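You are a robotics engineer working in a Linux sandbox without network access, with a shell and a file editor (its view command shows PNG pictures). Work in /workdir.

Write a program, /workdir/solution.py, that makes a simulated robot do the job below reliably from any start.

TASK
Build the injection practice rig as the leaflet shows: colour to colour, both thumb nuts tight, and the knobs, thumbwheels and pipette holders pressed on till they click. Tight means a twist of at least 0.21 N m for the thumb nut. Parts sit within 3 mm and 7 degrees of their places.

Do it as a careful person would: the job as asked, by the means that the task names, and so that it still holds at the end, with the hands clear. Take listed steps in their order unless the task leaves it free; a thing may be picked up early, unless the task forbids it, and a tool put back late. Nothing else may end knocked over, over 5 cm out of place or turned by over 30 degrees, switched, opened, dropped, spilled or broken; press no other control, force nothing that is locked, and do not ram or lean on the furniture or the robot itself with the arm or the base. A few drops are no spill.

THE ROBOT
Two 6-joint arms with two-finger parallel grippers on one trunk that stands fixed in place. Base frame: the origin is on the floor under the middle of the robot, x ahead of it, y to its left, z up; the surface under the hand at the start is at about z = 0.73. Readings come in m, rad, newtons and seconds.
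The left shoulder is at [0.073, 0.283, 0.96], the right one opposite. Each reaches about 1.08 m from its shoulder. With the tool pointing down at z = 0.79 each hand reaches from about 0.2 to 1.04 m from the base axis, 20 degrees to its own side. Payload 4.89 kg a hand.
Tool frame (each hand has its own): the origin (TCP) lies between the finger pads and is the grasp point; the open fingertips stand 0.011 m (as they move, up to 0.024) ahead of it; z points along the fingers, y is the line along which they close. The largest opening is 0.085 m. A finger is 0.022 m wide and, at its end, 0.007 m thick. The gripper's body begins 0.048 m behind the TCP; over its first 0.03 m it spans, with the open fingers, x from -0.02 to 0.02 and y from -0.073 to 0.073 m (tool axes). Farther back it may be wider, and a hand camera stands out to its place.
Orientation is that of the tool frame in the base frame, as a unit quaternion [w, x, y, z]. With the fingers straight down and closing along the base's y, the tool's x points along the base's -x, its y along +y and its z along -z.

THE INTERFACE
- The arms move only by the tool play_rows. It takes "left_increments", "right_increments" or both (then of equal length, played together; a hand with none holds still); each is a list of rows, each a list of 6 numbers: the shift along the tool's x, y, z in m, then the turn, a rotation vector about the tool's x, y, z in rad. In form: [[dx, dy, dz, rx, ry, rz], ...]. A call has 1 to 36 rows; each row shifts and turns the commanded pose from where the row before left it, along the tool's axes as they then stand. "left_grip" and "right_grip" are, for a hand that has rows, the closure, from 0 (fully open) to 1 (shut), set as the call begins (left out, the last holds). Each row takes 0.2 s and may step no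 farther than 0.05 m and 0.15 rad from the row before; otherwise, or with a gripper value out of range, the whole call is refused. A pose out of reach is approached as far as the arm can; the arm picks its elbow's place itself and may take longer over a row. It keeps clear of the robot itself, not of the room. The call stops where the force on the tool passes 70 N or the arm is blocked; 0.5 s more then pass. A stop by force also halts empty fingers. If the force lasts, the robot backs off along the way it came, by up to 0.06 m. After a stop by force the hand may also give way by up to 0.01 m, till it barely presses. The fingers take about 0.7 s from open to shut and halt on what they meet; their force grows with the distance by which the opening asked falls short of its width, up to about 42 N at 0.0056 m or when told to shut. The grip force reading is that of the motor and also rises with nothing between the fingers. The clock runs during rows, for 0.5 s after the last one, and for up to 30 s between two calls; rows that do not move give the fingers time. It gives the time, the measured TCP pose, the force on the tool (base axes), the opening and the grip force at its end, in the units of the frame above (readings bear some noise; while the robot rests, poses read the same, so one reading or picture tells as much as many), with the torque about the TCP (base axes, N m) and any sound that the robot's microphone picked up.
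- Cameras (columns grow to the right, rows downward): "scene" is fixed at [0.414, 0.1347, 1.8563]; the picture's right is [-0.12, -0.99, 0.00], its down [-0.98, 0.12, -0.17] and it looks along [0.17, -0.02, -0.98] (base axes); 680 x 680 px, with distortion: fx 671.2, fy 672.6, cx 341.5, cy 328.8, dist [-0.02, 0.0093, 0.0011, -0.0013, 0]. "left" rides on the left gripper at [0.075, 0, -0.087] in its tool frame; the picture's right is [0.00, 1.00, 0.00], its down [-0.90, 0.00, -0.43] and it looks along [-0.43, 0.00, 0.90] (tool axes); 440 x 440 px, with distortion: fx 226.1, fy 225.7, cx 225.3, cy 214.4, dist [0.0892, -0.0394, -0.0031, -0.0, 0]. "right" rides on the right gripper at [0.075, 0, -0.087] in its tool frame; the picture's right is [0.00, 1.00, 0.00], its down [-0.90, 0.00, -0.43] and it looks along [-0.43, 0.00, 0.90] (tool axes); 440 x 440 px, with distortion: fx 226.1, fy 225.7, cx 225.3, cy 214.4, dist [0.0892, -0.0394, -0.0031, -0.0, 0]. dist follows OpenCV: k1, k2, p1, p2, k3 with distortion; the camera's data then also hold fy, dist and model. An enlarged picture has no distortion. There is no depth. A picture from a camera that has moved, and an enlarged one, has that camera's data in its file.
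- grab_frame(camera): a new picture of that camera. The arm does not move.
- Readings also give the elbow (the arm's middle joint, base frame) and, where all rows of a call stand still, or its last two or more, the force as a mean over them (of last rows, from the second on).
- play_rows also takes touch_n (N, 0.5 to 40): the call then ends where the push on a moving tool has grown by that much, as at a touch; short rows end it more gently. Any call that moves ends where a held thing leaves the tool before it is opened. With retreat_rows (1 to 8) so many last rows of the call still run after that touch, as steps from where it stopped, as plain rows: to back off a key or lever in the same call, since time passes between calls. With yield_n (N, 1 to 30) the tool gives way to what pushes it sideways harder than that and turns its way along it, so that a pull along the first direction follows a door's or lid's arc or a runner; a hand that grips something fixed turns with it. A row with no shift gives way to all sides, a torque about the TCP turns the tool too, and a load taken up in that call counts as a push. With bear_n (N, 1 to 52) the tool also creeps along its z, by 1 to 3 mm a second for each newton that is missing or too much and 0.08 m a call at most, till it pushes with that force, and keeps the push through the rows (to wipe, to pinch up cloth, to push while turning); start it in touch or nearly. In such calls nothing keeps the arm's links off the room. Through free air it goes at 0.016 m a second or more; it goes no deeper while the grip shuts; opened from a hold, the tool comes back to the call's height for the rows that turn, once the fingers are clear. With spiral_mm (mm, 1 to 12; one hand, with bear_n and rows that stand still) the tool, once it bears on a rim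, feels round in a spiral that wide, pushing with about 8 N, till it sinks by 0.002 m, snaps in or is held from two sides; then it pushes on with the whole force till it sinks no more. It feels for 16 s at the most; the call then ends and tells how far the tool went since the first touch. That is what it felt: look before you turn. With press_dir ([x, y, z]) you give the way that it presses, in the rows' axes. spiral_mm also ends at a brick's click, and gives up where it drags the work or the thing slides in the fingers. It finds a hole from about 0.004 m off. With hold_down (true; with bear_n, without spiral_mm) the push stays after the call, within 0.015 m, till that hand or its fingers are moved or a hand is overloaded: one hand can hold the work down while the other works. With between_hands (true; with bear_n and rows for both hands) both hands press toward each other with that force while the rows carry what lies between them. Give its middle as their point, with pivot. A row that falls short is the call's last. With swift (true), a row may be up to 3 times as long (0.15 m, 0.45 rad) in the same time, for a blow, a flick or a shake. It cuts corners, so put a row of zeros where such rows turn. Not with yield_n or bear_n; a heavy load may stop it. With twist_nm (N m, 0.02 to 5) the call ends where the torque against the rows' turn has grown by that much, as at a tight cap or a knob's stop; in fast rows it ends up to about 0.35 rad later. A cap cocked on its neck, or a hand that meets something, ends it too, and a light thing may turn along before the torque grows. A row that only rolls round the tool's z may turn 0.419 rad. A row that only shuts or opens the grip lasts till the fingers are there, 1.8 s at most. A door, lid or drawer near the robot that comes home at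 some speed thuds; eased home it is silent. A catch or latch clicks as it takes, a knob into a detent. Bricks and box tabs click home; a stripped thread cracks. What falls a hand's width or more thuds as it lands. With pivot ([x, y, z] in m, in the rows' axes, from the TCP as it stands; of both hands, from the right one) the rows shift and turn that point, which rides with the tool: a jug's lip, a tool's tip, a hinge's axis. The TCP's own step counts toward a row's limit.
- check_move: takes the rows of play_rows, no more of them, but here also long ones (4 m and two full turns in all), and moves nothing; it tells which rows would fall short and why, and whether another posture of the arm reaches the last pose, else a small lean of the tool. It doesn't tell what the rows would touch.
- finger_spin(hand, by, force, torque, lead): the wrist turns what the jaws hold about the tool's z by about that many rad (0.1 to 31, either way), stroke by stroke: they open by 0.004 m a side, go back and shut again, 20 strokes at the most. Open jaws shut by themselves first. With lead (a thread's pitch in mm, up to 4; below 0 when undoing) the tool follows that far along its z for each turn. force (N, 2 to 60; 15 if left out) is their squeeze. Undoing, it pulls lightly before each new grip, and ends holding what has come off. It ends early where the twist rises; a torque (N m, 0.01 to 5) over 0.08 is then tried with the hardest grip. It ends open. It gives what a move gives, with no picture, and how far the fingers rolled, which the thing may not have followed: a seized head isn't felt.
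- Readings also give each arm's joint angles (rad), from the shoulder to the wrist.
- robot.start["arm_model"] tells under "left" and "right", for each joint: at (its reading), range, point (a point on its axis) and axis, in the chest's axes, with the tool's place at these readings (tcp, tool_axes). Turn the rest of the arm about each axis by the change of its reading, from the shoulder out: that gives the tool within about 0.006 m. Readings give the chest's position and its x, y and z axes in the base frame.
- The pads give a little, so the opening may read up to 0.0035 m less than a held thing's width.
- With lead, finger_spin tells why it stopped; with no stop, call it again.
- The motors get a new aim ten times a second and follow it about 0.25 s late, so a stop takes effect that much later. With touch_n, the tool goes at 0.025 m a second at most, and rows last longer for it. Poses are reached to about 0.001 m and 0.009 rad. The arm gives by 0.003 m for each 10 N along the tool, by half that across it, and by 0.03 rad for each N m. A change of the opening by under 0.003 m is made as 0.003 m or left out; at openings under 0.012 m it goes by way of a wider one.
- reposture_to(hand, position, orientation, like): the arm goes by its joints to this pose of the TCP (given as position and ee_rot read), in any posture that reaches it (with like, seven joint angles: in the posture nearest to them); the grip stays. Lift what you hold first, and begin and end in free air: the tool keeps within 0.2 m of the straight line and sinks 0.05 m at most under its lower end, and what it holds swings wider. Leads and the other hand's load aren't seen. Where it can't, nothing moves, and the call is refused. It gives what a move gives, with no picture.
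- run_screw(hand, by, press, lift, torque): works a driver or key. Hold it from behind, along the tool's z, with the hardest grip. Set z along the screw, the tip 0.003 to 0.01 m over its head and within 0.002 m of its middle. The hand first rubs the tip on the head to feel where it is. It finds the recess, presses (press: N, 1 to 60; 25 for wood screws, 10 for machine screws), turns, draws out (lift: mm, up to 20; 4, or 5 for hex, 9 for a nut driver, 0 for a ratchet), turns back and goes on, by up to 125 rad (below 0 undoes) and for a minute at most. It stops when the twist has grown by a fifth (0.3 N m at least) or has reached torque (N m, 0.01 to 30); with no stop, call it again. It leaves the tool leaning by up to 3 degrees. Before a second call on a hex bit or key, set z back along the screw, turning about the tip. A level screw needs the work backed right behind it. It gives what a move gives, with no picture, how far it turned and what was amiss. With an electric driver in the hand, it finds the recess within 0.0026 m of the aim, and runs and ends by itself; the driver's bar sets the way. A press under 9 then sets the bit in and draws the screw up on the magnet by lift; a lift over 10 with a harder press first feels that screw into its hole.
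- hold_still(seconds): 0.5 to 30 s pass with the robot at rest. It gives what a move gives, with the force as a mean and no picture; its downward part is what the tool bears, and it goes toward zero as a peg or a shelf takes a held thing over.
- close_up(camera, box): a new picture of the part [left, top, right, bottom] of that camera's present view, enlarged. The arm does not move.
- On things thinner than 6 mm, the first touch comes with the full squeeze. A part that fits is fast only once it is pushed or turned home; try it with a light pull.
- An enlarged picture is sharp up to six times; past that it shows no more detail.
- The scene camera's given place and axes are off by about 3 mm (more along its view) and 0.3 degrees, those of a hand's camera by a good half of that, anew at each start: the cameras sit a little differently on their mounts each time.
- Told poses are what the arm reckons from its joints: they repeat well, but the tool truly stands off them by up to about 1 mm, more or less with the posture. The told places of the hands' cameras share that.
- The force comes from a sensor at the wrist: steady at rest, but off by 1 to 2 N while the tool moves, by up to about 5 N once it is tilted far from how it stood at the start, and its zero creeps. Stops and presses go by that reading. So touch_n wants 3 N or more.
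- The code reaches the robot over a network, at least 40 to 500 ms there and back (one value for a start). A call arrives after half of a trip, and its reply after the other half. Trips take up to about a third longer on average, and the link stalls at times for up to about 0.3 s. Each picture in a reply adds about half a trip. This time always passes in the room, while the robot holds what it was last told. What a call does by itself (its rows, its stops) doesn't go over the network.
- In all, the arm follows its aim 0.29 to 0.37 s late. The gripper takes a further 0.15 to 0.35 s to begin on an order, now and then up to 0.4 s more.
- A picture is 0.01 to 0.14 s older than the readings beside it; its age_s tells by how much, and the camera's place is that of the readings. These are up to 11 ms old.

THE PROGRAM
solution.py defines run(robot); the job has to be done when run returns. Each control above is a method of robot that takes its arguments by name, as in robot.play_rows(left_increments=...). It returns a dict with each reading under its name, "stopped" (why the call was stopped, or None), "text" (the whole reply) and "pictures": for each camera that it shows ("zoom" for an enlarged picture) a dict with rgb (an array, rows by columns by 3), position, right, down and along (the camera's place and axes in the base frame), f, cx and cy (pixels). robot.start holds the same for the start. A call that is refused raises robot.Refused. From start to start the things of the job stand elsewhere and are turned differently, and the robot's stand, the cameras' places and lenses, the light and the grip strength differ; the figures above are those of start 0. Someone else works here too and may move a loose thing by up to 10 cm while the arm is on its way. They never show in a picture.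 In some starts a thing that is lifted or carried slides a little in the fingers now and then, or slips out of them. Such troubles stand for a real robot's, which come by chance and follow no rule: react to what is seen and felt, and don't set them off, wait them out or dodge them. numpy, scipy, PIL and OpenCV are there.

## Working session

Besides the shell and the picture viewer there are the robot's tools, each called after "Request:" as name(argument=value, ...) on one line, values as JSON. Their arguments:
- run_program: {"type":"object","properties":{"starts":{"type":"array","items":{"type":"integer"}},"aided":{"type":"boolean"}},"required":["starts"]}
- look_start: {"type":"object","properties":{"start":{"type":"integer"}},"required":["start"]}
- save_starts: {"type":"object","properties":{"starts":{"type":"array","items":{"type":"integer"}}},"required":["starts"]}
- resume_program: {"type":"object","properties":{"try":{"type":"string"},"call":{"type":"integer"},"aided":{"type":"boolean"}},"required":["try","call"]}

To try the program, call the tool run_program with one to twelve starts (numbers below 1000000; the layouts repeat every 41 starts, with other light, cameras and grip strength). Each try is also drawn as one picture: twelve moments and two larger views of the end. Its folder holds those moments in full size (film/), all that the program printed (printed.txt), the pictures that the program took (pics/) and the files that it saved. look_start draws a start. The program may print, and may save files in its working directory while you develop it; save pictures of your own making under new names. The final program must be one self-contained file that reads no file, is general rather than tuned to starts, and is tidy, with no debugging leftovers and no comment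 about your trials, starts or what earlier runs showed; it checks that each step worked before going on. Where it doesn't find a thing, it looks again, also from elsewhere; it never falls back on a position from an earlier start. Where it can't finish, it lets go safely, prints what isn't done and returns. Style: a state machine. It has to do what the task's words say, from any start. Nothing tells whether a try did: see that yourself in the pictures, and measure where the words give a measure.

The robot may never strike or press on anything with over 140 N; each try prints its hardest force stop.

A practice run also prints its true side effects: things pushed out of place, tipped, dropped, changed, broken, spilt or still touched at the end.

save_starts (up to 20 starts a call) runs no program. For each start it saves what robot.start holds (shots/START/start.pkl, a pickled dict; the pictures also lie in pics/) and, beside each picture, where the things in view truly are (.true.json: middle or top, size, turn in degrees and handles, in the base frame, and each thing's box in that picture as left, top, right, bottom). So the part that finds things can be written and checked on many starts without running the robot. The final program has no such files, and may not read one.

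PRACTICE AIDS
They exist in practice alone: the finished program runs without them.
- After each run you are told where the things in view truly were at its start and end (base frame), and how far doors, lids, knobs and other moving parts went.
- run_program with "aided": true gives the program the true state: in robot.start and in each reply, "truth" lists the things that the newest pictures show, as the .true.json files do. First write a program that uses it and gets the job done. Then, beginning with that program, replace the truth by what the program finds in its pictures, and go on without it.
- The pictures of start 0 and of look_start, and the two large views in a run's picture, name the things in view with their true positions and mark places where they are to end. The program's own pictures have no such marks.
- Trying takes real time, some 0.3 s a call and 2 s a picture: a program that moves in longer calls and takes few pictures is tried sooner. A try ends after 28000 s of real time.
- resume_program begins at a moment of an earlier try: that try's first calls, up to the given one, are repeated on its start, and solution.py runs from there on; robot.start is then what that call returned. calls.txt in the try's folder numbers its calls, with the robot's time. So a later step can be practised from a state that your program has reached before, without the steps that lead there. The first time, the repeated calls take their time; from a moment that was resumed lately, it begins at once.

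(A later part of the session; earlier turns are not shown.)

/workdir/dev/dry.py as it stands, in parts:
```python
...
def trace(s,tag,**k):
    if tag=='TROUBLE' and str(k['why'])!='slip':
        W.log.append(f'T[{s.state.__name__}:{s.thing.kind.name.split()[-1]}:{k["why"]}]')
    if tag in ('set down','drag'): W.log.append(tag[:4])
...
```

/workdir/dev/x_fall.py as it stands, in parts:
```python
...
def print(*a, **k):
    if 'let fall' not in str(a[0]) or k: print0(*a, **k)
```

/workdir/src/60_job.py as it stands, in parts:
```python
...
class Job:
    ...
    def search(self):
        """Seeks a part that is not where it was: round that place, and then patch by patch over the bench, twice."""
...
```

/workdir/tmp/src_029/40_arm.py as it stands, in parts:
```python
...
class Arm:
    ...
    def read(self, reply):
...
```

View /workdir/runs/031_start17/film.png

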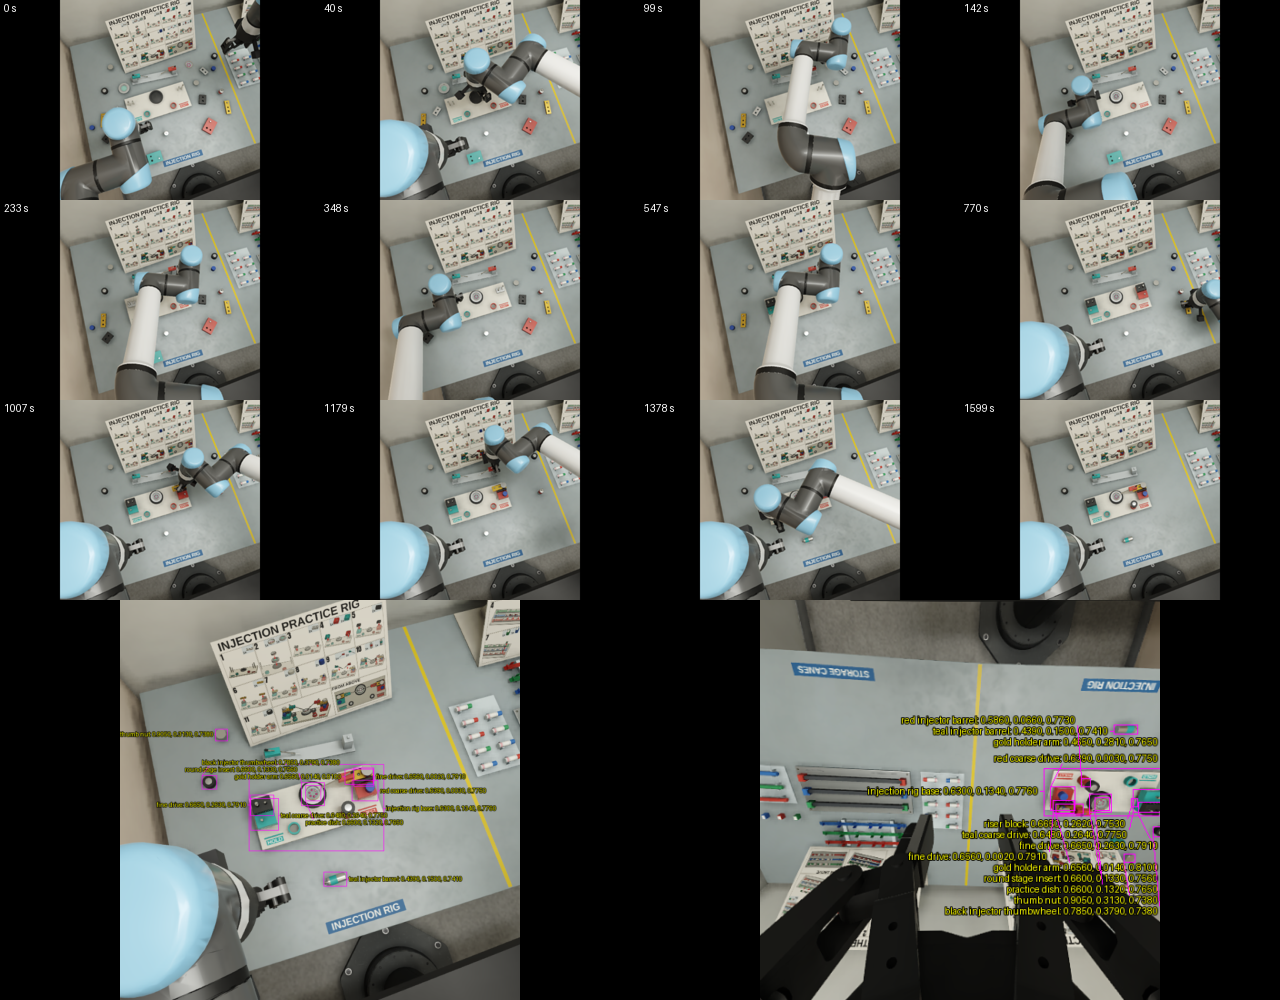

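```bash
cd /workdir && grep -v " base merit\| in hand\| lowered\| stroke\| support\| gripped" runs/031_start3/trace.txt | cut -c1-150 | head -90
```

```text
    1 survey stage ins:90,47 dish:87,86,45 riser:88,82,83,80,61 teal coar:97,59,59,59,46 red coars:93,56,51,46,45 fine driv:84,81,89,81,50 gold arm:93
      [94.7 0.7 58.3 -6.3 0.0 179.2] [-95.4 0.6 58.3 -0.0 4.0 0.2] missing=[]
== call 38 t=44 cpu=27 real=147 stage insert
    2 plan stage insert left w58 o72 ang [-106.  -15.] tcp [-3. -9. 27.]
    3 approach merit 0.78/191
    5 TROUBLE why=the fingers are empty
    6 search merit 0.86/459 ev 11.9 alt 8.8 at [77.8 14.4 2.7]
    7 examine merit 0.85/458 ev 11.8 alt 8.2 at [77.8 14.4 2.7] lie=[0.00 0.00 1.00]
== call 60 t=123 cpu=47 real=286 dish
    8 plan dish left w38 o52 ang [174.  -5.] tcp [-0.  0. 28.]
    9 approach merit 0.89/141
   11 FALL way
   12 TROUBLE why=let fall
   13 search merit 0.89/431 ev 12.3 alt 5.0 at [87.5 -0.9 0.6]
   14 examine merit 0.90/413 ev 12.3 alt 4.1 at [87.5 -0.9 0.7] lie=[-0.00 0.00 1.00]
   15 plan dish left w38 o52 ang [174.  -5.] tcp [-0.  0. 28.]
   16 approach merit 0.90/140
   22 verify merit 0.85/78 shift [0.0 -0.3 -0.2 0.6 0.9 0.1]
== call 93 t=201 cpu=62 real=419 riser on the teal side
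   23 plan riser left w26 o40 ang [-168.   -0.] tcp [-0. -0. 27.]
   24 approach merit 0.88/113
   29 verify merit 0.89/78 shift [0.7 -0.0 0.3 -0.1 -0.8 -0.3]
== call 107 t=231 cpu=62 real=482 riser on the red side
   30 plan riser left w26 o40 ang [-102.    0.] tcp [-0. -0. 27.]
   31 approach merit 0.91/113
   36 verify merit 0.88/74 shift [0.5 0.4 -0.0 -0.2 0.3 -0.5]
== call 121 t=264 cpu=63 real=553 teal coarse drive on the teal side
   37 plan teal coarse drive left w50 o75 ang [176. -20.] tcp [-2. -0. 27.] RELAY up [0. 0. 1.]
   38 approach merit 0.93/223
   40 set down left=1.62
   41 plan teal coarse drive left w50 o64 ang [21. -0.] tcp [-0. -0. 24.]
   42 approach merit 0.90/194
   44 FALL way
   45 TROUBLE why=let fall
   46 search merit 0.87/458 ev 12.3 alt 11.5 at [72.7 33.7 3.4]
   47 examine merit 0.86/537 ev 12.9 alt 12.4 at [72.8 33.7 3.5] lie=[-0.96 0.27 0.03]
   48 plan teal coarse drive left w70 o84 ang [19. 54.] tcp [-8.  0. 25.] RELAY up [0. 0. 1.]
   49 approach merit 0.88/163
   51 set down left=0.52
   52 plan teal coarse drive left w50 o64 ang [109.  -0.] tcp [-0. -0. 24.]
   53 approach merit 0.94/194
   58 verify merit 0.93/172 shift [0.0 -0.3 0.1 0.3 -0.1 0.1]
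== call 174 t=412 cpu=95 real=813 red coarse drive on the red side
   59 plan red coarse drive left w50 o64 ang [-101.    0.] tcp [-0. -0. 24.]
   60 approach merit 0.95/194
   65 verify merit 0.95/173 shift [-0.0 0.1 0.4 0.4 0.1 0.2]
== call 187 t=441 cpu=96 real=862 fine drive on the teal side
   66 plan fine drive left w48 o62 ang [-21.   0.] tcp [-0.  0. 24.]
   67 approach merit 0.90/162
   72 verify merit 0.91/123 shift [0.1 0.5 0.2 -0.3 0.1 0.2]
== call 201 t=475 cpu=96 real=937 fine drive on the red side
   73 plan fine drive right w48 o62 ang [-175.    0.] tcp [-0.  0. 24.]
   74 approach merit 0.90/161
   79 verify merit 0.91/114 shift [-0.2 -1.0 -0.2 -0.0 0.3 0.3]
== call 216 t=514 cpu=97 real=1046 gold arm on the teal side
   80 plan gold arm left w24 o38 ang [128.  -0.] tcp [-0.  0. 27.]
   81 approach merit 0.02/119
   82 search merit 0.88/553 ev 13.6 alt 13.5 at [63.6 33.8 0.6]
   83 examine merit 0.94/502 ev 14.4 alt 13.0 at [63.7 33.8 0.7] lie=[0.00 0.01 1.00]
   84 plan gold arm left w24 o38 ang [130.   0.] tcp [-0.  0. 27.]
   85 approach merit 0.96/150
   90 verify merit 0.93/129 shift [-0.1 -0.2 0.4 -0.1 0.1 -0.1]
== call 244 t=588 cpu=118 real=1191 gold arm on the red side
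   91 plan gold arm left w24 o38 ang [95. -0.] tcp [-0.  0. 27.]
   92 approach merit 0.94/150
   94 FALL way
   95 TROUBLE why=let fall
   96 search merit 0.93/315 ev 11.1 alt 10.1 at [75.2 -3.8 0.6]
   97 examine merit 0.94/383 ev 12.6 alt 10.8 at [75.2 -3.8 0.7] lie=[0.00 -0.00 1.00]
   98 plan gold arm left w70 o84 ang [92.  0.] tcp [-0.  5. 19.]
   99 approach merit 0.94/74
  104 verify merit 0.94/139 shift [-0.1 0.6 0.6 0.7 0.1 -0.1]
== call 278 t=675 cpu=143 real=1351 thumb nut on the teal side
  105 plan thumb nut left w30 o44 ang [167.   0.] tcp [ 0. -0. 27.]
  106 approach merit 0.85/68
  108 FALL way
  109 TROUBLE why=let fall
      !! call 286: None ['heard: thud']
  110 search merit 0.59/108 ev 3.0 alt 2.6 at [70.4 22.2 3.7]
  111 examine merit 0.49/113 ev 2.0 alt 1.3 at [70.7 21.5 2.7] lie=[-0.00 0.01 1.00]
  112 search merit 0.71/79 ev 3.6 alt 3.2 at [77.9 14.8 4.4]
  113 examine merit 0.54/200 ev 3.4 alt 2.5 at [77.9 14.8 4.3] lie=[-0.00 0.01 1.00]
  114 examine merit 0.57/206 ev 3.8 alt 2.7 at [77.8 14.7 4.4] lie=[-0.00 0.01 1.00]
  115 search merit 0.65/170 ev 4.5 alt 3.8 at [101.1 22.1 1.8]
  116 examine merit 0.49/201 ev 2.7 alt 2.6 at [101.0 21.9 1.5] lie=[-0.00 0.01 1.00]
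  117 examine merit 0.50/142 ev 2.4 alt 2.1 at [81.4 27.6 2.4] lie=[-0.00 0.01 1.00]
  118 examine merit 0.49/174 ev 2.5 alt 2.0 at [100.7 16.7 1.0] lie=[-0.00 0.01 1.00]
  119 search merit 0.52/170 ev 2.8 alt 2.6 at [84.3 51.5 2.8]
  120 examine merit 0.37/191 ev 0.9 alt 0.9 at [84.3 51.5 3.1] lie=[-0.00 0.01 1.00]
  121 search merit 0.63/211 ev 4.7 alt 4.6 at [77.4 14.3 4.7]
```

```bash
cd /workdir && cat > dev/brief.py <<'E'
"""brief.py RUN...: one line per step, listing what happened in it"""
import sys,re,glob
for r in sys.argv[1:]:
  for d in sorted(glob.glob('/workdir/runs/'+r)):
    print('##',d.split('/')[-1]); cur=None; ev=[]
    def flush():
        plain=all(re.match(r'(P|a\.[789]|v\.[6789]|pu|pr\+|T)',e) for e in ev) and sum(e[0]=='P' for e in ev)<2
        if cur and not plain: print(' ',cur,' '.join(ev[:70]))
    for l in open(d+'/trace.txt'):
        w=l.split()
        if l.startswith('=='): flush(); cur=f'{w[2]} {w[5]} '+' '.join(w[6:]).replace(' on the','').replace(' side','')+':'; ev=[]; last=l
        elif l.startswith('TIME') or 'Traceback' in l: ev.append(l.strip())
        elif w and w[0].isdigit():
            t=w[1]; m=re.search(r'merit (-?[\d.]+)',l); m=m[1].lstrip('0') if m else ''
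            if t=='plan': ev.append('NONE' if 'none' in l else ('R' if 'RELAY' in l else 'P')+w[0]+re.search(r' (left|right) ',l)[1][0]+re.search(r'ang \[\s*\S+\s+(\S+)\.\]',l)[1].replace('-0','0'))
            elif t in('approach','verify','search','examine'): ev.append(t[0]+m+('' if t!='examine' or float(m or 0)<0.58 else '^' if float(l.split()[-1].strip(']'))>0.97 else '/%s'%l.split()[-1].strip(']')))
            elif t=='TROUBLE' and 'let fall' not in l: ev.append('!'+l.split('why=')[1].strip().replace(' ','_'))
            elif t=='FALL': ev.append('FALL')
            elif t=='GAVE': ev.append('GAVEUP')
            elif t=='drag': ev.append('drag')
            elif t=='pushed': ev.append('pu')
            elif t=='pressed': ev.append('pr+' if 'True' in l else 'pr-')
            elif t=='tighten': ev.append('T')
            elif t=='in' and float(m)<0.6: ev.append('hand'+m)
            elif t=='base' and float(m)<0.7: ev.append('base'+m)
            elif t=='inspect' and float(m)<0.6: ev.append('inspect'+m)
            elif t=='lowered':
                s=re.search(r'shorts=\[([^\]]*)',l)[1].split()
                if len(s)>2 or float(s[-1])>2.6: ev.append('low['+' '.join(s)+']')
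            elif t=='gripped' and float(l.split('left=')[1])>3: ev.append('short'+l.split('left=')[1].strip())
    flush(); print('  last',last.strip(),'|',open(d+'/printed.txt').read().strip().split('\n')[-1][:200])
E
python dev/brief.py '031_start6' '031_start8' '031_start4' '031_start18' '031_start21' | cut -c1-520
```

```text
## 031_start6
  93 real=417 teal coarse drive teal: P31l0 a.94 !the_part_slipped_out s.94 e.87^ P37l0 a.94 v.92
  141 real=631 fine drive teal: P51l0 a.91 FALL s.87 e.83/-1.00 R58l55 a.84 R62l-35 a.85 R64l55 a.84 P68l0 a.92 v.88
  195 real=878 fine drive red: P75l0 a.90 FALL s.88 e.88/-1.00 R82l55 a.94 R86l-30 a.88 P90l0 a.90 v.88
  248 real=1156 gold arm teal: P97l0 a.93 FALL s.95 e.94/-0.79 R104l3 a.94 R108l60 a.95 P112l0 a.00 s.87 e.89^ P116l0 a.93 v.92
  317 real=1512 gold arm red: P123l0 a.93 FALL s.90 e.90^ R130l-15 a.93 P134l0 a.92 !the_part_slipped_out s.96 e.92^ P140l0 a.92 v.93
  380 real=1789 thumb nut teal: R147l-15 a.91 P151l0 a.86 FALL s.88 e.81/-1.00 R158l57 a.67 R162r55 !the_arm_was_held_up R164r-35 a.87 P168l0 a.84 T v.89
  558 real=3428 knob red: P208r5 a.80 FALL s.91 e.86/-1.00 R215r60 a.83 R219l55 a.80 P223l0 a.74 pu v.84
  616 real=3706 teal pipette holder teal: P232l-4 a.91 FALL s.81 e.69/0.04 R239l48 a.80 P243l22 a.77 pu pu v.89
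  666 real=4117 red pipette holder red: P253l-4 a.80 FALL s.81 e.81/-0.00 R260l55 a.81 P264l22 a.87 pu v.81
  711 real=4386 teal barrel teal: P273l30 a.83 FALL s.85 e.78/0.01 R280l54 a.75 P284l0 a.86 v.83
  756 real=4634 red barrel red: P291l0 a.79 FALL s.89 e.78/0.00 R298l55 a.85 P302l0 a.93 hand.53 low[20.5 7.2 7.0 6.1 6.4] v.85
  811 real=5233 thumbwheel teal: P312l0 a.90 FALL s.82 e.75/-0.00 R319l55 a.83 P323l0 a.87 TIME
  last == call 811 t=2144 cpu=294 real=5233 thumbwheel on the teal side | thumb nut on the red side: tight at 0.30 N m
## 031_start8
  39 real=139 stage insert: P2l0 a.73 !the_part_slipped_out s.90 e.83^ P8l0 a.85 v.85
  85 real=338 riser teal: P23l0 a.92 FALL s.67 e.91^ P30l0 a.91 v.90
  133 real=564 teal coarse drive teal: R44l-10 a.92 P48l0 a.92 v.94
  168 real=709 fine drive teal: R62l10 a.92 P66l0 a.91 v.90
  190 real=790 fine drive red: P73l0 a.90 FALL s.92 e.84^ P80l0 a.90 v.91
  225 real=973 gold arm teal: P87l0 a.93 FALL s.91 e.91^ R94l20 a.91 P98l0 a.94 v.92
  270 real=1198 gold arm red: P105l0 a.92 FALL s.94 e.93/0.00 R112l0 a.94 R116l45 a.89 P120l0 a.94 v.92
  324 real=1443 thumb nut teal: R127l25 a.91 P131l0 a.91 T v.45 e.88^
  391 real=2106 thumb nut red: P148l0 a.88 FALL s.82 e.78/-1.00 R155l54 a.69 R157l54 a.69 R161l55 a.83 R163l55 a.81 P167l0 a.65 T v.89
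  498 real=2846 knob red: P191l0 a.77 FALL s.92 e.81/0.01 R198l55 a.90 P202l0 a.81 low[8.7 8.6 8.2] low[8.7 8.6 8.5] P214l0 a.83 low[8.8 8.4 8.4] low[8.5 8.2 8.2] P226l0 a.84 low[8.6 8.4 8.3] low[8.4 8.4 6.6 6.4 6.4] P238l0 a.86 low[8.5 8.4 8.3] low[8.5 8.4 8.4] P250l0 a.84 TIME
  last == call 498 t=1178 cpu=156 real=2846 knob on the red side | thumb nut on the red side: tight at 0.31 N m
## 031_start4
  38 real=122 stage insert: P2l10 a.74 FALL s.79 e.77^ P9l0 a.68 v.82
  86 real=357 riser teal: R24r0 a.90 P28l0 a.89 v.93
  142 real=600 red coarse drive red: P49l0 a.93 FALL s.91 e.91^ P56r0 a.90 v.93
  204 real=865 gold arm teal: P77l0 a.91 FALL s.87 e.83^ R84l25 a.89 P88l0 a.94 v.91
  263 real=1177 thumb nut teal: R102l5 a.87 P106l0 a.83 FALL s.83 e.75/-1.00 R113l54 a.70 R117l55 a.83 P121l0 a.90 T v.90
  417 real=2466 knob teal: P152l0 a.83 FALL s.90 e.89^ P159l0 a.85 low[9.5 9.3 8.8] low[8.8 8.6 8.2] P171l0 a.83 low[8.5 8.0 7.4 7.0] low[7.7 7.5 7.1] P183l0 a.86 low[8.8 8.0 7.7 7.1] low[8.0 7.3 6.8 6.5] P195l0 a.85 low[8.7 8.3 7.3 6.9 6.7] low[7.4 6.8 5.9 5.1 4.2 4.2] TIME
  last == call 417 t=952 cpu=104 real=2466 knob on the teal side | thumb nut on the red side: tight at 0.39 N m
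## 031_start18
  38 real=160 stage insert: s.55 e.47 s.55 e.52 s.50 e.08 s.60 e.47 s.38 s.43 e.09 s.19 s.63 s.78 e.80^ s.58 e.33 e.60/-0.96 R20l-25 a.66 P24l0 a.80 FALL s.85 e.77/0.96 P31l17 a.74 !the_part_slipped_out s.88 e.72/0.96 P37l-17 a.83 v.82
  211 real=1032 dish: P44l0 a.90 FALL s.85 e.88^ P51l0 a.86 v.61
  272 real=1333 teal coarse drive teal: P73l0 a.93 FALL s.89 e.85/-1.00 R80l-35 a.91 R84l55 a.90 P88l0 a.92 v.93
  337 real=1695 fine drive teal: R102l-25 a.87 P106l0 a.89 v.90
  372 real=1847 gold arm teal: P120l0 a.92 FALL s.94 e.92^ R127l45 a.93 P131l0 a.93 v.91
  416 real=2051 gold arm red: P138l0 a.92 FALL s.93 e.92/0.46 R145l33 a.95 P149l0 a.93 v.93
  460 real=2323 thumb nut teal: R156l15 a.89 !the_part_slipped_out s.83 e.75^ R162l15 a.91 P166l0 a.89 T v.90
  596 real=3871 knob teal: P197l5 a.79 FALL s.84 e.84/-0.01 R204l1 a.84 R206l56 a.88 P210l0 a.82 low[8.9 8.4 8.3] low[8.7 8.3 8.1] P222l0 a.82 low[8.8 8.3 8.1] low[8.3 8.0 3.3 2.9 2.6] pu v.05 e.40 TIME
  last == call 596 t=1624 cpu=260 real=3871 knob on the teal side | thumb nut on the red side: tight at 0.29 N m
## 031_start21
  38 real=148 stage insert: P2l0 a.76 FALL s.81 e.76^
  60 real=254 dish: P9l0 a.90 FALL s.86 e.87^ P16l0 a.89 v.82
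  94 real=386 riser teal: R24l15 a.90 P28l0 a.91 FALL s.84 e.88^ P35l0 a.91 v.85
  205 real=934 gold arm teal: P77l0 a.94 FALL s.89 e.93^ R84l-30 a.90 P88l0 a.95 v.89
  262 real=1206 thumb nut teal: R102l15 a.91 P106l0 a.83 FALL s.84 e.77^ R113l-20 a.86 P117l0 a.87 T v.85
  358 real=1962 thumb nut red: P133l0 a.88 FALL s.88 e.76/-1.00 R140l55 a.87 R144l56 a.81 R146l56 a.81 P150l0 a.85 T v.83
  455 real=2665 knob teal: P165l15 a.83 FALL s.88 e.81/-0.01 R172l-25 a.83 P176l0 a.87 low[8.8 8.5 8.1] low[8.5 8.3 8.5] P188l0 a.86 low[8.8 8.4 8.4] low[8.6 8.4 8.2] P200l0 a.86 low[8.6 8.5 8.3] low[8.4 8.4 8.0] P212l0 a.86 low[8.7 8.2 8.0] low[8.5 8.2 8.2] P224l0 a.85 low[8.5 8.4 8.1] low[8.3 8.5 8.4] TIME
  last == call 455 t=1052 cpu=117 real=2665 knob on the teal side | thumb nut on the red side: tight at 0.27 N m
```

```bash
cd /workdir && cat tmp/sh.py; sed -n '/^  15[2-9]/p;/^  16[0-9]/p' runs/031_start4/trace.txt | cut -c1-170; python tmp/sh.py 031_start4 153 158 160 162 164 172 174; grep -n -A14 "def knob\|^KNOB" src/25_kit.py | head -60
```

```text
import sys,glob,cv2,numpy as np
d=sys.argv[1] if sys.argv[1][0]=='/' else sorted(glob.glob('/workdir/runs/'+sys.argv[1]+'*'))[0]
fs=[]
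for a in sys.argv[2:]:
    lo,hi=(a.split('-')+[a])[:2]
    for i in range(int(lo),int(hi)+1): fs+=sorted(glob.glob(f'{d}/t{i:03d}_*.jpg'))
ims=[cv2.imread(f) for f in fs][:16]; c=min(4,len(ims))
while len(ims)%c: ims.append(ims[0]*0)
cv2.imwrite('/workdir/tmp/a.png',np.vstack([np.hstack(ims[i:i+c]) for i in range(0,len(ims),c)]))
  152 plan knob left w24 o38 ang [51.  0.] tcp [-0.  0. 27.]
  153 approach merit 0.83/58
  154 gripped 23.6 left=0.50
  155 FALL tilted
  156 TROUBLE why=let fall
  157 search merit 0.90/169 ev 7.8 alt 7.4 at [67.5 -7.3 1.0]
  158 examine merit 0.89/172 ev 7.7 alt 6.4 at [67.5 -7.3 1.0] lie=[0.00 -0.00 1.00]
  159 plan knob left w24 o38 ang [156.   0.] tcp [-0.  0. 27.]
  160 approach merit 0.85/58
  161 gripped 23.9 left=0.60
  162 in hand merit 0.82/54 shift [0.9 0.1 0.2 0.0 -1.2 0.0]
  163 base merit 0.90/264 shift [-0.4 -0.4 0.4 -0.0 0.0 -0.2]
  164 support merit 0.90/104 shift [0.2 -0.4 -0.0 0.0 0.0 0.0]
  165 lowered shift [-2.8 0.5 -10.4 -0.1 0.3 1.0] shorts=[9.5 9.3 8.8]
  166 in hand merit 0.84/54 shift [-0.8 0.0 -0.1 0.1 0.1 0.0]
  167 base merit 0.92/254 shift [0.0 0.3 0.1 -0.0 0.0 0.0]
  168 support merit 0.90/114 shift [-0.0 -0.1 -0.0 0.0 0.0 0.1]
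  169 lowered shift [-3.1 0.8 -9.8 -0.3 0.1 0.7] shorts=[8.8 8.6 8.2]
199:KNOB = Kind("knob", puck(11.8, 18, "blue", 11.4, bore=4.5), 17, 0, slant=23, depth=9, spare=1.5, button=(0, 18, 0))
200-WHEEL = Kind("thumbwheel", wheel_shape(), 17, 0, slant=23, depth=9, spare=1.5, button=(0, 16, 0))
201-COARSE = {c: Kind(c + " coarse drive", coarse_shape(c), 22, 360, depth=64) for c in SIDES}
202-BARREL = {c: Kind(c + " barrel", barrel_shape(c), 46, 0, grip=18, slant=30, depth=14) for c in SIDES}
203-HOLDER = {c: Kind(c + " pipette holder", holder_shape(c), 16, 180, rest=-22.3, slant=23, depth=8, spare=6.5,
204-                  button=(-10, 16, 9.5)) for c in SIDES}
```

View /workdir/tmp/a.png

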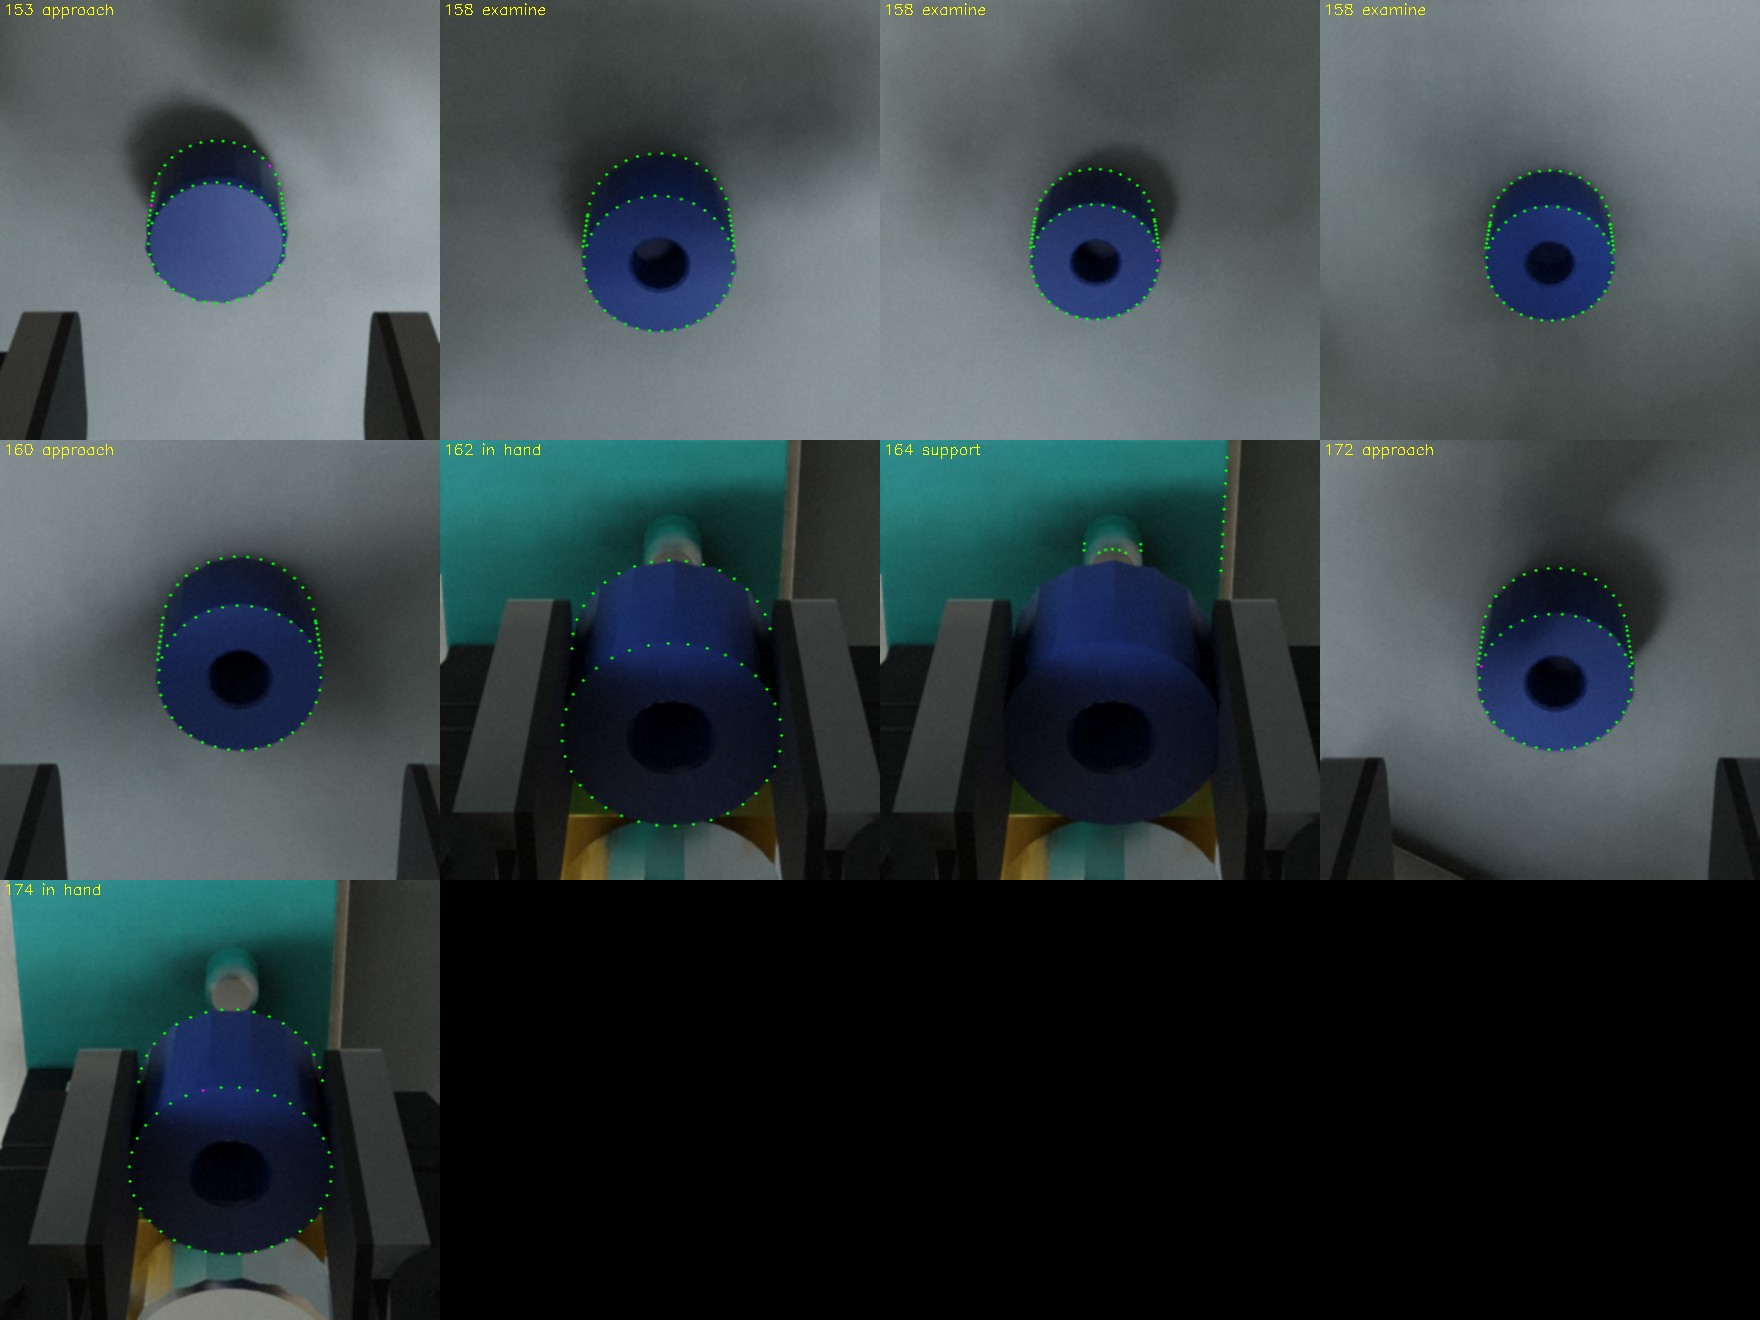

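```bash
cd /workdir && cat src/20_shape.py src/25_kit.py
```

```text
# ---------------------------------------------------------------- shapes

class Shape:
    """A rigid thing as edges, round rods, solids and coloured spots. It is built in mm, with z up from its foot."""

    def __init__(self, step=2.0):
        self.step = step
        self.points, self.tangents = np.zeros((0, 3)), np.zeros((0, 3))
        self.rods, self.solids, self.hulls, self.spots = [], [], [], []
        self.skin, self.middle = np.zeros((0, 3)), np.zeros(3)
        self.reach, self.clear = 0.0, False

    def add(self, points, tangents):
        self.points = np.vstack([self.points, points * MM])
        self.tangents = np.vstack([self.tangents, tangents])

    def along(self, a, b):
        a, b = np.array(a, float), np.array(b, float)
        count = max(2, int(norm(b - a) / self.step + 0.37))
        return a + np.outer((np.arange(count) + 0.5) / count, b - a), (b - a) / norm(b - a)

    def line(self, a, b):
        points, way = self.along(a, b)
        self.add(points, np.tile(way, (len(points), 1)))

    def rectangle(self, x0, x1, y0, y1, z):
        corners = [(x0, y0, z), (x1, y0, z), (x1, y1, z), (x0, y1, z)]
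        for a, b in zip(corners, corners[1:] + corners[:1]):
            self.line(a, b)

    def circle(self, x, y, z, radius):
        count = max(20, int(2 * np.pi * radius / self.step + 0.37))
        a = np.arange(count) * 2 * np.pi / count
        self.add(np.c_[x + radius * np.cos(a), y + radius * np.sin(a), z + 0 * a],
                 np.c_[-np.sin(a), np.cos(a), 0 * a])

    def rod(self, a, b, radius):
        points, way = self.along(a, b)
        self.rods.append((points * MM, way, radius * MM))

    def solid(self, is_round, middle, half, slant, grain):
        """A box or an upright drum, slanted about its y axis, with points spread over its surface."""
        frame, half = pose(*np.multiply(middle, MM)) @ pitch(slant), np.abs(half) * MM
        grid = np.stack(np.meshgrid(*[np.linspace(-1, 1, int(2 * h / MM / grain) + 2) for h in half]), -1).reshape(-1, 3)
        grid = grid[np.abs(grid).max(1) > 0.999]
        if is_round:
            grid[:, :2] /= np.maximum(norm(grid[:, :2], axis=1, keepdims=True), 1)
        self.solids.append((is_round, inv(frame), half))
        self.hulls.append(apply(frame, grid * half))
        self.skin = np.vstack(self.hulls)
        self.middle = self.hulls[0].mean(0)
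        self.reach = norm(self.skin, axis=1).max()

    def box(self, x0, x1, y0, y1, z0, z1, slant=0.0):
        low, high = np.array([x0, y0, z0]), np.array([x1, y1, z1])
        self.solid(False, (low + high) / 2, (high - low) / 2, slant, 4 * self.step)

    def drum(self, x, y, radius, z0, z1, slant=0.0):
        self.solid(True, (x, y, (z0 + z1) / 2), (radius, radius, (z1 - z0) / 2), slant, 4 * self.step)

    def spot(self, colour, points):
        self.spots.append((colour, np.array(points, float) * MM))

    def outline(self, eye):
        """Edge points and their tangents, as seen from a place in the shape's own frame."""
        points, tangents = [self.points], [self.tangents]
        for axis, way, radius in self.rods:
            out = eye - axis[0]
            out = out - way * (out @ way)
            near = min(radius / max(norm(out), 1e-6), 1.0)
            out /= max(norm(out), 1e-6)
            for side in (1, -1):
                points.append(axis + radius * (near * out + side * np.sqrt(1 - near ** 2) * np.cross(way, out)))
                tangents.append(np.tile(way, (len(axis), 1)))
        return np.vstack(points), np.vstack(tangents)

    def hides(self, eye, points, grow):
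        """Which of the points lie behind one of the solids, these grown by so much."""
        hidden = np.zeros(len(points), bool)
        for is_round, inward, half in () if self.clear else self.solids:
            start, ray, half = apply(inward, eye), (points - eye) @ inward[:3, :3].T + 1e-12, half + grow
            a, b = (-half - start) / ray, (half - start) / ray
            enter, leave = np.maximum(np.minimum(a, b).max(1), 0), np.minimum(np.maximum(a, b).min(1), 1)
            if is_round:
                square = (ray[:, :2] ** 2).sum(1)
                middle = -ray[:, :2] @ start[:2] / square
                chord = np.sqrt(np.maximum(middle ** 2 - (start[:2] @ start[:2] - half[0] ** 2) / square, 0))
                enter, leave = np.maximum(enter, middle - chord), np.minimum(leave, middle + chord)
            hidden |= enter < leave
        return hidden

    def distance(self, points):
        """How far the nearest of the points is from the solids; below zero inside."""
        least = 1.0
        for is_round, inward, half in self.solids:
            local = np.abs(apply(inward, points))
            if is_round:
                local[:, 0], local[:, 1] = np.hypot(local[:, 0], local[:, 1]), 0
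            out = local - half
            least = min(least, (norm(np.maximum(out, 0), axis=1) + np.minimum(out.max(1), 0)).min())
        return least


def around(radius, z, count=8, x=0.0, y=0.0):
    return [(x + radius * np.cos(a), y + radius * np.sin(a), z) for a in np.arange(count) * 2 * np.pi / count]


# ---------------------------------------------------------------- the things of the kit and of the room, in mm

SIDES = {"teal": -1, "red": 1}


def block(length, width, height, colour, bevel=0.2, holes=()):
    shape = Shape()
    x, y = length / 2, width / 2
    for z, inset in ((0, 0), (height, bevel)):
        shape.rectangle(inset - x, x - inset, inset - y, y - inset, z)
        for hole_x, hole_y, radius in holes:
            shape.circle(hole_x, hole_y, z, radius)
    for corner in itertools.product((-x, x), (-y, y)):
        shape.line((*corner, 1), (*corner, height - 1))
    shape.box(-x, x, -y, y, 0, height)
    shape.spot(colour, list(itertools.product((4 - x, 0, x - 4), (4 - y, y - 4), [0.6 * height])))
    return shape


def puck(radius, height, colour, top, foot=0.0, bore=0.0):
    shape = Shape()
    shape.circle(0, 0, height, top)
    shape.circle(0, 0, foot + 0.5, radius)
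    if bore:
        shape.circle(0, 0, 0, bore)
    shape.rod((0, 0, foot + 2), (0, 0, height - 2), radius)
    shape.drum(0, 0, radius, foot, height - 0.5)
    shape.spot(colour, around(radius - 4, 0.6 * height))
    return shape


def add_pin(shape, x, y, radius, foot, top):
    shape.circle(x, y, top, radius - 0.95)
    shape.rod((x, y, foot + 1), (x, y, top - 2), radius)
    shape.drum(x, y, radius, foot, top - 1)


def base_shape():
    shape = Shape(4.0)
    shape.rectangle(-161.7, 161.7, -69.7, 69.7, 15.2)
    shape.box(-161.7, 161.7, -69.7, 69.7, 0, 15.2)
    shape.circle(0, 30, 23.6, 35.86)
    shape.circle(0, 30, 23.6, 29.5)
    shape.circle(0, 30, 15.2, 35.9)
    shape.drum(0, 30, 35.86, 15, 23.6)
    shape.spot("black", around(32.5, 23, 8, 0, 30))
    for colour, side in SIDES.items():
        for radius, z in ((15.4, 29.5), (11.46, 29.5), (15.4, 15.2)):
            shape.circle(70 * side, -42, z, radius)
        shape.drum(70 * side, -42, 15.4, 15, 29.5)
        shape.rectangle(103 * side, 147 * side, -62.6, -49.7, 15.6)
        shape.rectangle(100 * side, 150 * side, -46.1, -42.1, 15.6)
        add_pin(shape, 140 * side, 30, 4, 20, 93)
        add_pin(shape, 120 * side, 30, 3, 20, 79.1)
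        shape.spot(colour, [(x * side, y, 15.6) for x in (106, 125, 144) for y in (-61, -44)])
    return shape


def insert_shape():
    shape = puck(29, 14, "grey", 28.8)
    shape.circle(0, 0, 14, 19.7)
    shape.circle(0, 0, 11, 14.9)
    return shape


def dish_shape():
    shape = Shape()
    shape.circle(0, 0, 12, 18.9)
    shape.circle(0, 0, 10, 18.9)
    for x, y, z in around(9, 2.2, 6):
        shape.circle(x, y, z, 2.95)
    shape.drum(0, 0, 19, 0, 12)
    shape.clear = True
    shape.spot("pink", around(9, 4.2, 6))
    return shape


def fine_shape():
    shape = block(48, 36, 18, "black", holes=[(10, 0, 4.96), (-10, 0, 4.03)])
    for x, y in itertools.product(range(-16, 17, 4), (-18, 18)):
        shape.line((x + 0.5, y, 3.5), (x + 0.5, y, 8.8 if x % 16 else 14))
    return shape


def nut_shape():
    shape = puck(14.8, 16, "grey", 14, foot=3, bore=4.3)
    shape.circle(0, 0, 0, 8)
    shape.drum(0, 0, 8, 0, 3)
    return shape


def coarse_shape(colour):
    side = SIDES[colour]
    shape = block(50, 70, 22, colour, holes=[(9 * side, 17, 4.7), (-11 * side, 17, 3.83)])
    add_pin(shape, 9 * side, -19, 4, 22, 31)
    return shape


def gold_shape():
    shape = block(70, 24, 12, "gold", holes=[(21, 0, 4.6), (1, 0, 3.7)])
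    shape.rectangle(-26, -20, -3, 3, 18.5)
    shape.rectangle(-24.85, -21.15, -1.85, 1.85, 20)
    shape.box(-26, -20, -3, 3, 12, 18.5)
    return shape


def wheel_shape():
    shape = puck(16.8, 16, "black", 16, bore=4.5)
    shape.circle(0, 0, 16, 8.95)
    return shape


def barrel_shape(colour):
    shape = Shape()
    for z, radius in ((0.5, 10.9), (21.6, 10.9), (40, 10.9), (46, 10.15)):
        shape.circle(0, 0, z, radius)
    shape.rod((0, 0, 2), (0, 0, 44), 10.9)
    shape.drum(0, 0, 10.9, 0, 45.3)
    add_pin(shape, 0, 0, 4, 46, 55)
    shape.spot(colour, around(11, 26, 12) + around(11, 35, 12))
    return shape


def holder_shape(colour):
    """The block with the pipette that slants down through it towards +x."""
    shape = block(40, 18, 16, colour, bevel=0.25)
    shape.rectangle(-13.5, -6.5, -3.5, 3.5, 0)
    slant = 37 * DEG
    for first, last, radius in ((-17, -4, 2), (-26, -20, 2.9), (24, 55, 2), (60, 66, 3), (68, 94, 0.8)):
        a, b = (np.array([4 + d * np.cos(slant), 0, 16 - d * np.sin(slant)]) for d in (first, last))
        if radius > 1:
            shape.rod(a, b, radius)
        shape.solid(True, (a + b) / 2, (radius, radius, (last - first) / 2), np.pi / 2 + slant, 6)
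    return shape


def rack_shape():
    shape = Shape(4.0)
    shape.rectangle(-125, 125, -20, 20, 3)
    shape.box(-125, 125, -20, 20, 0, 3)
    for side in SIDES.values():
        shape.box(95 * side, 121 * side, -13, 13, 0, 58)
    return shape


def bench_shape():
    """The work place, from the yellow line's front end; x runs to the back and y to the left."""
    shape = Shape(12.0)
    shape.line((0, -200, 0), (0, 800, 0))
    shape.line((0, 800, 0), (800, 800, 0))
    for y in (-5, 5):
        shape.line((5, y, 0), (795, y, 0))
    shape.spot("gold", [(x, 0, 0) for x in range(10, 800, 20)])
    return shape


def leaflet_shape():
    """The leaflet on its stand, from the middle of its lower edge; it leans back along x."""
    shape = Shape(8.0)
    shape.line((0, -211, 2), (0, 211, 2))
    for y in (-211, 211):
        shape.line((0, y, 2), (154, y, 259))
    shape.solid(False, (79, 0, 129), (2, 211, 151), np.arctan2(154, 259), 200)
    shape.box(0, 160, -211, 211, 0, 3)
    return shape


class Kind:
    """A sort of thing, in mm and degrees.

    face: the height at which it is sought; turn: the yaw after which it looks alike; cell: the grain of that search;
    doubles: the yaws that only a close fit tells apart; rest: its pitch as it stands on the bench.
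    grip: the fingertips' height over its foot; slant: how far the hand may be tilted to it when it goes on;
    depth: how far it goes onto its place; spare: how much of that it may have left when the hand stops;
    button: for a part that clicks on, the x and z at which it is pressed and the fingers' opening for that.
    """

    def __init__(self, name, shape, face, turn, cell=1.5, doubles=(0,), rest=0, grip=3, slant=0, depth=0, spare=0, button=None):
        self.name, self.shape = name, shape
        self.is_round, _, self.half = shape.solids[0] if shape.solids else (False, None, None)
        self.face, self.cell, self.grip, self.depth, self.spare = np.multiply((face, cell, grip, depth, spare), MM)
        self.turn, self.slant, self.doubles = turn * DEG, slant * DEG, np.multiply(doubles, DEG)
        self.up = np.array([-np.sin(rest * DEG), 0, np.cos(rest * DEG)])
        self.button = button and tuple(np.multiply(button, MM))


BENCH = Kind("bench", bench_shape(), 0, 360, 6)
LEAFLET = Kind("leaflet", leaflet_shape(), 2, 360, 4)
BASE = Kind("base", base_shape(), 17, 360, 4)
RACK = Kind("rack", rack_shape(), 3, 180, 3)
INSERT = Kind("stage insert", insert_shape(), 13, 0, grip=5.5, slant=15, depth=4.6)
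DISH = Kind("dish", dish_shape(), 3, 60, doubles=(-20, 0, 20), grip=4.5, slant=15, depth=4)
RISER = Kind("riser", block(44, 26, 14, "grey", 0.4, [(10, 0, 4.88), (-10, 0, 3.99)]), 13, 180, doubles=(0, 180), depth=78, spare=7)
FINE = Kind("fine drive", fine_shape(), 17, 180, doubles=(0, 180), depth=42)
GOLD = Kind("gold arm", gold_shape(), 13, 360, grip=2.5, depth=24)
NUT = Kind("thumb nut", nut_shape(), 17, 0, depth=12, spare=7.5)
KNOB = Kind("knob", puck(11.8, 18, "blue", 11.4, bore=4.5), 17, 0, slant=23, depth=9, spare=1.5, button=(0, 18, 0))
WHEEL = Kind("thumbwheel", wheel_shape(), 17, 0, slant=23, depth=9, spare=1.5, button=(0, 16, 0))
COARSE = {c: Kind(c + " coarse drive", coarse_shape(c), 22, 360, depth=64) for c in SIDES}
BARREL = {c: Kind(c + " barrel", barrel_shape(c), 46, 0, grip=18, slant=30, depth=14) for c in SIDES}
HOLDER = {c: Kind(c + " pipette holder", holder_shape(c), 16, 180, rest=-22.3, slant=23, depth=8, spare=6.5,
                  button=(-10, 16, 9.5)) for c in SIDES}
```

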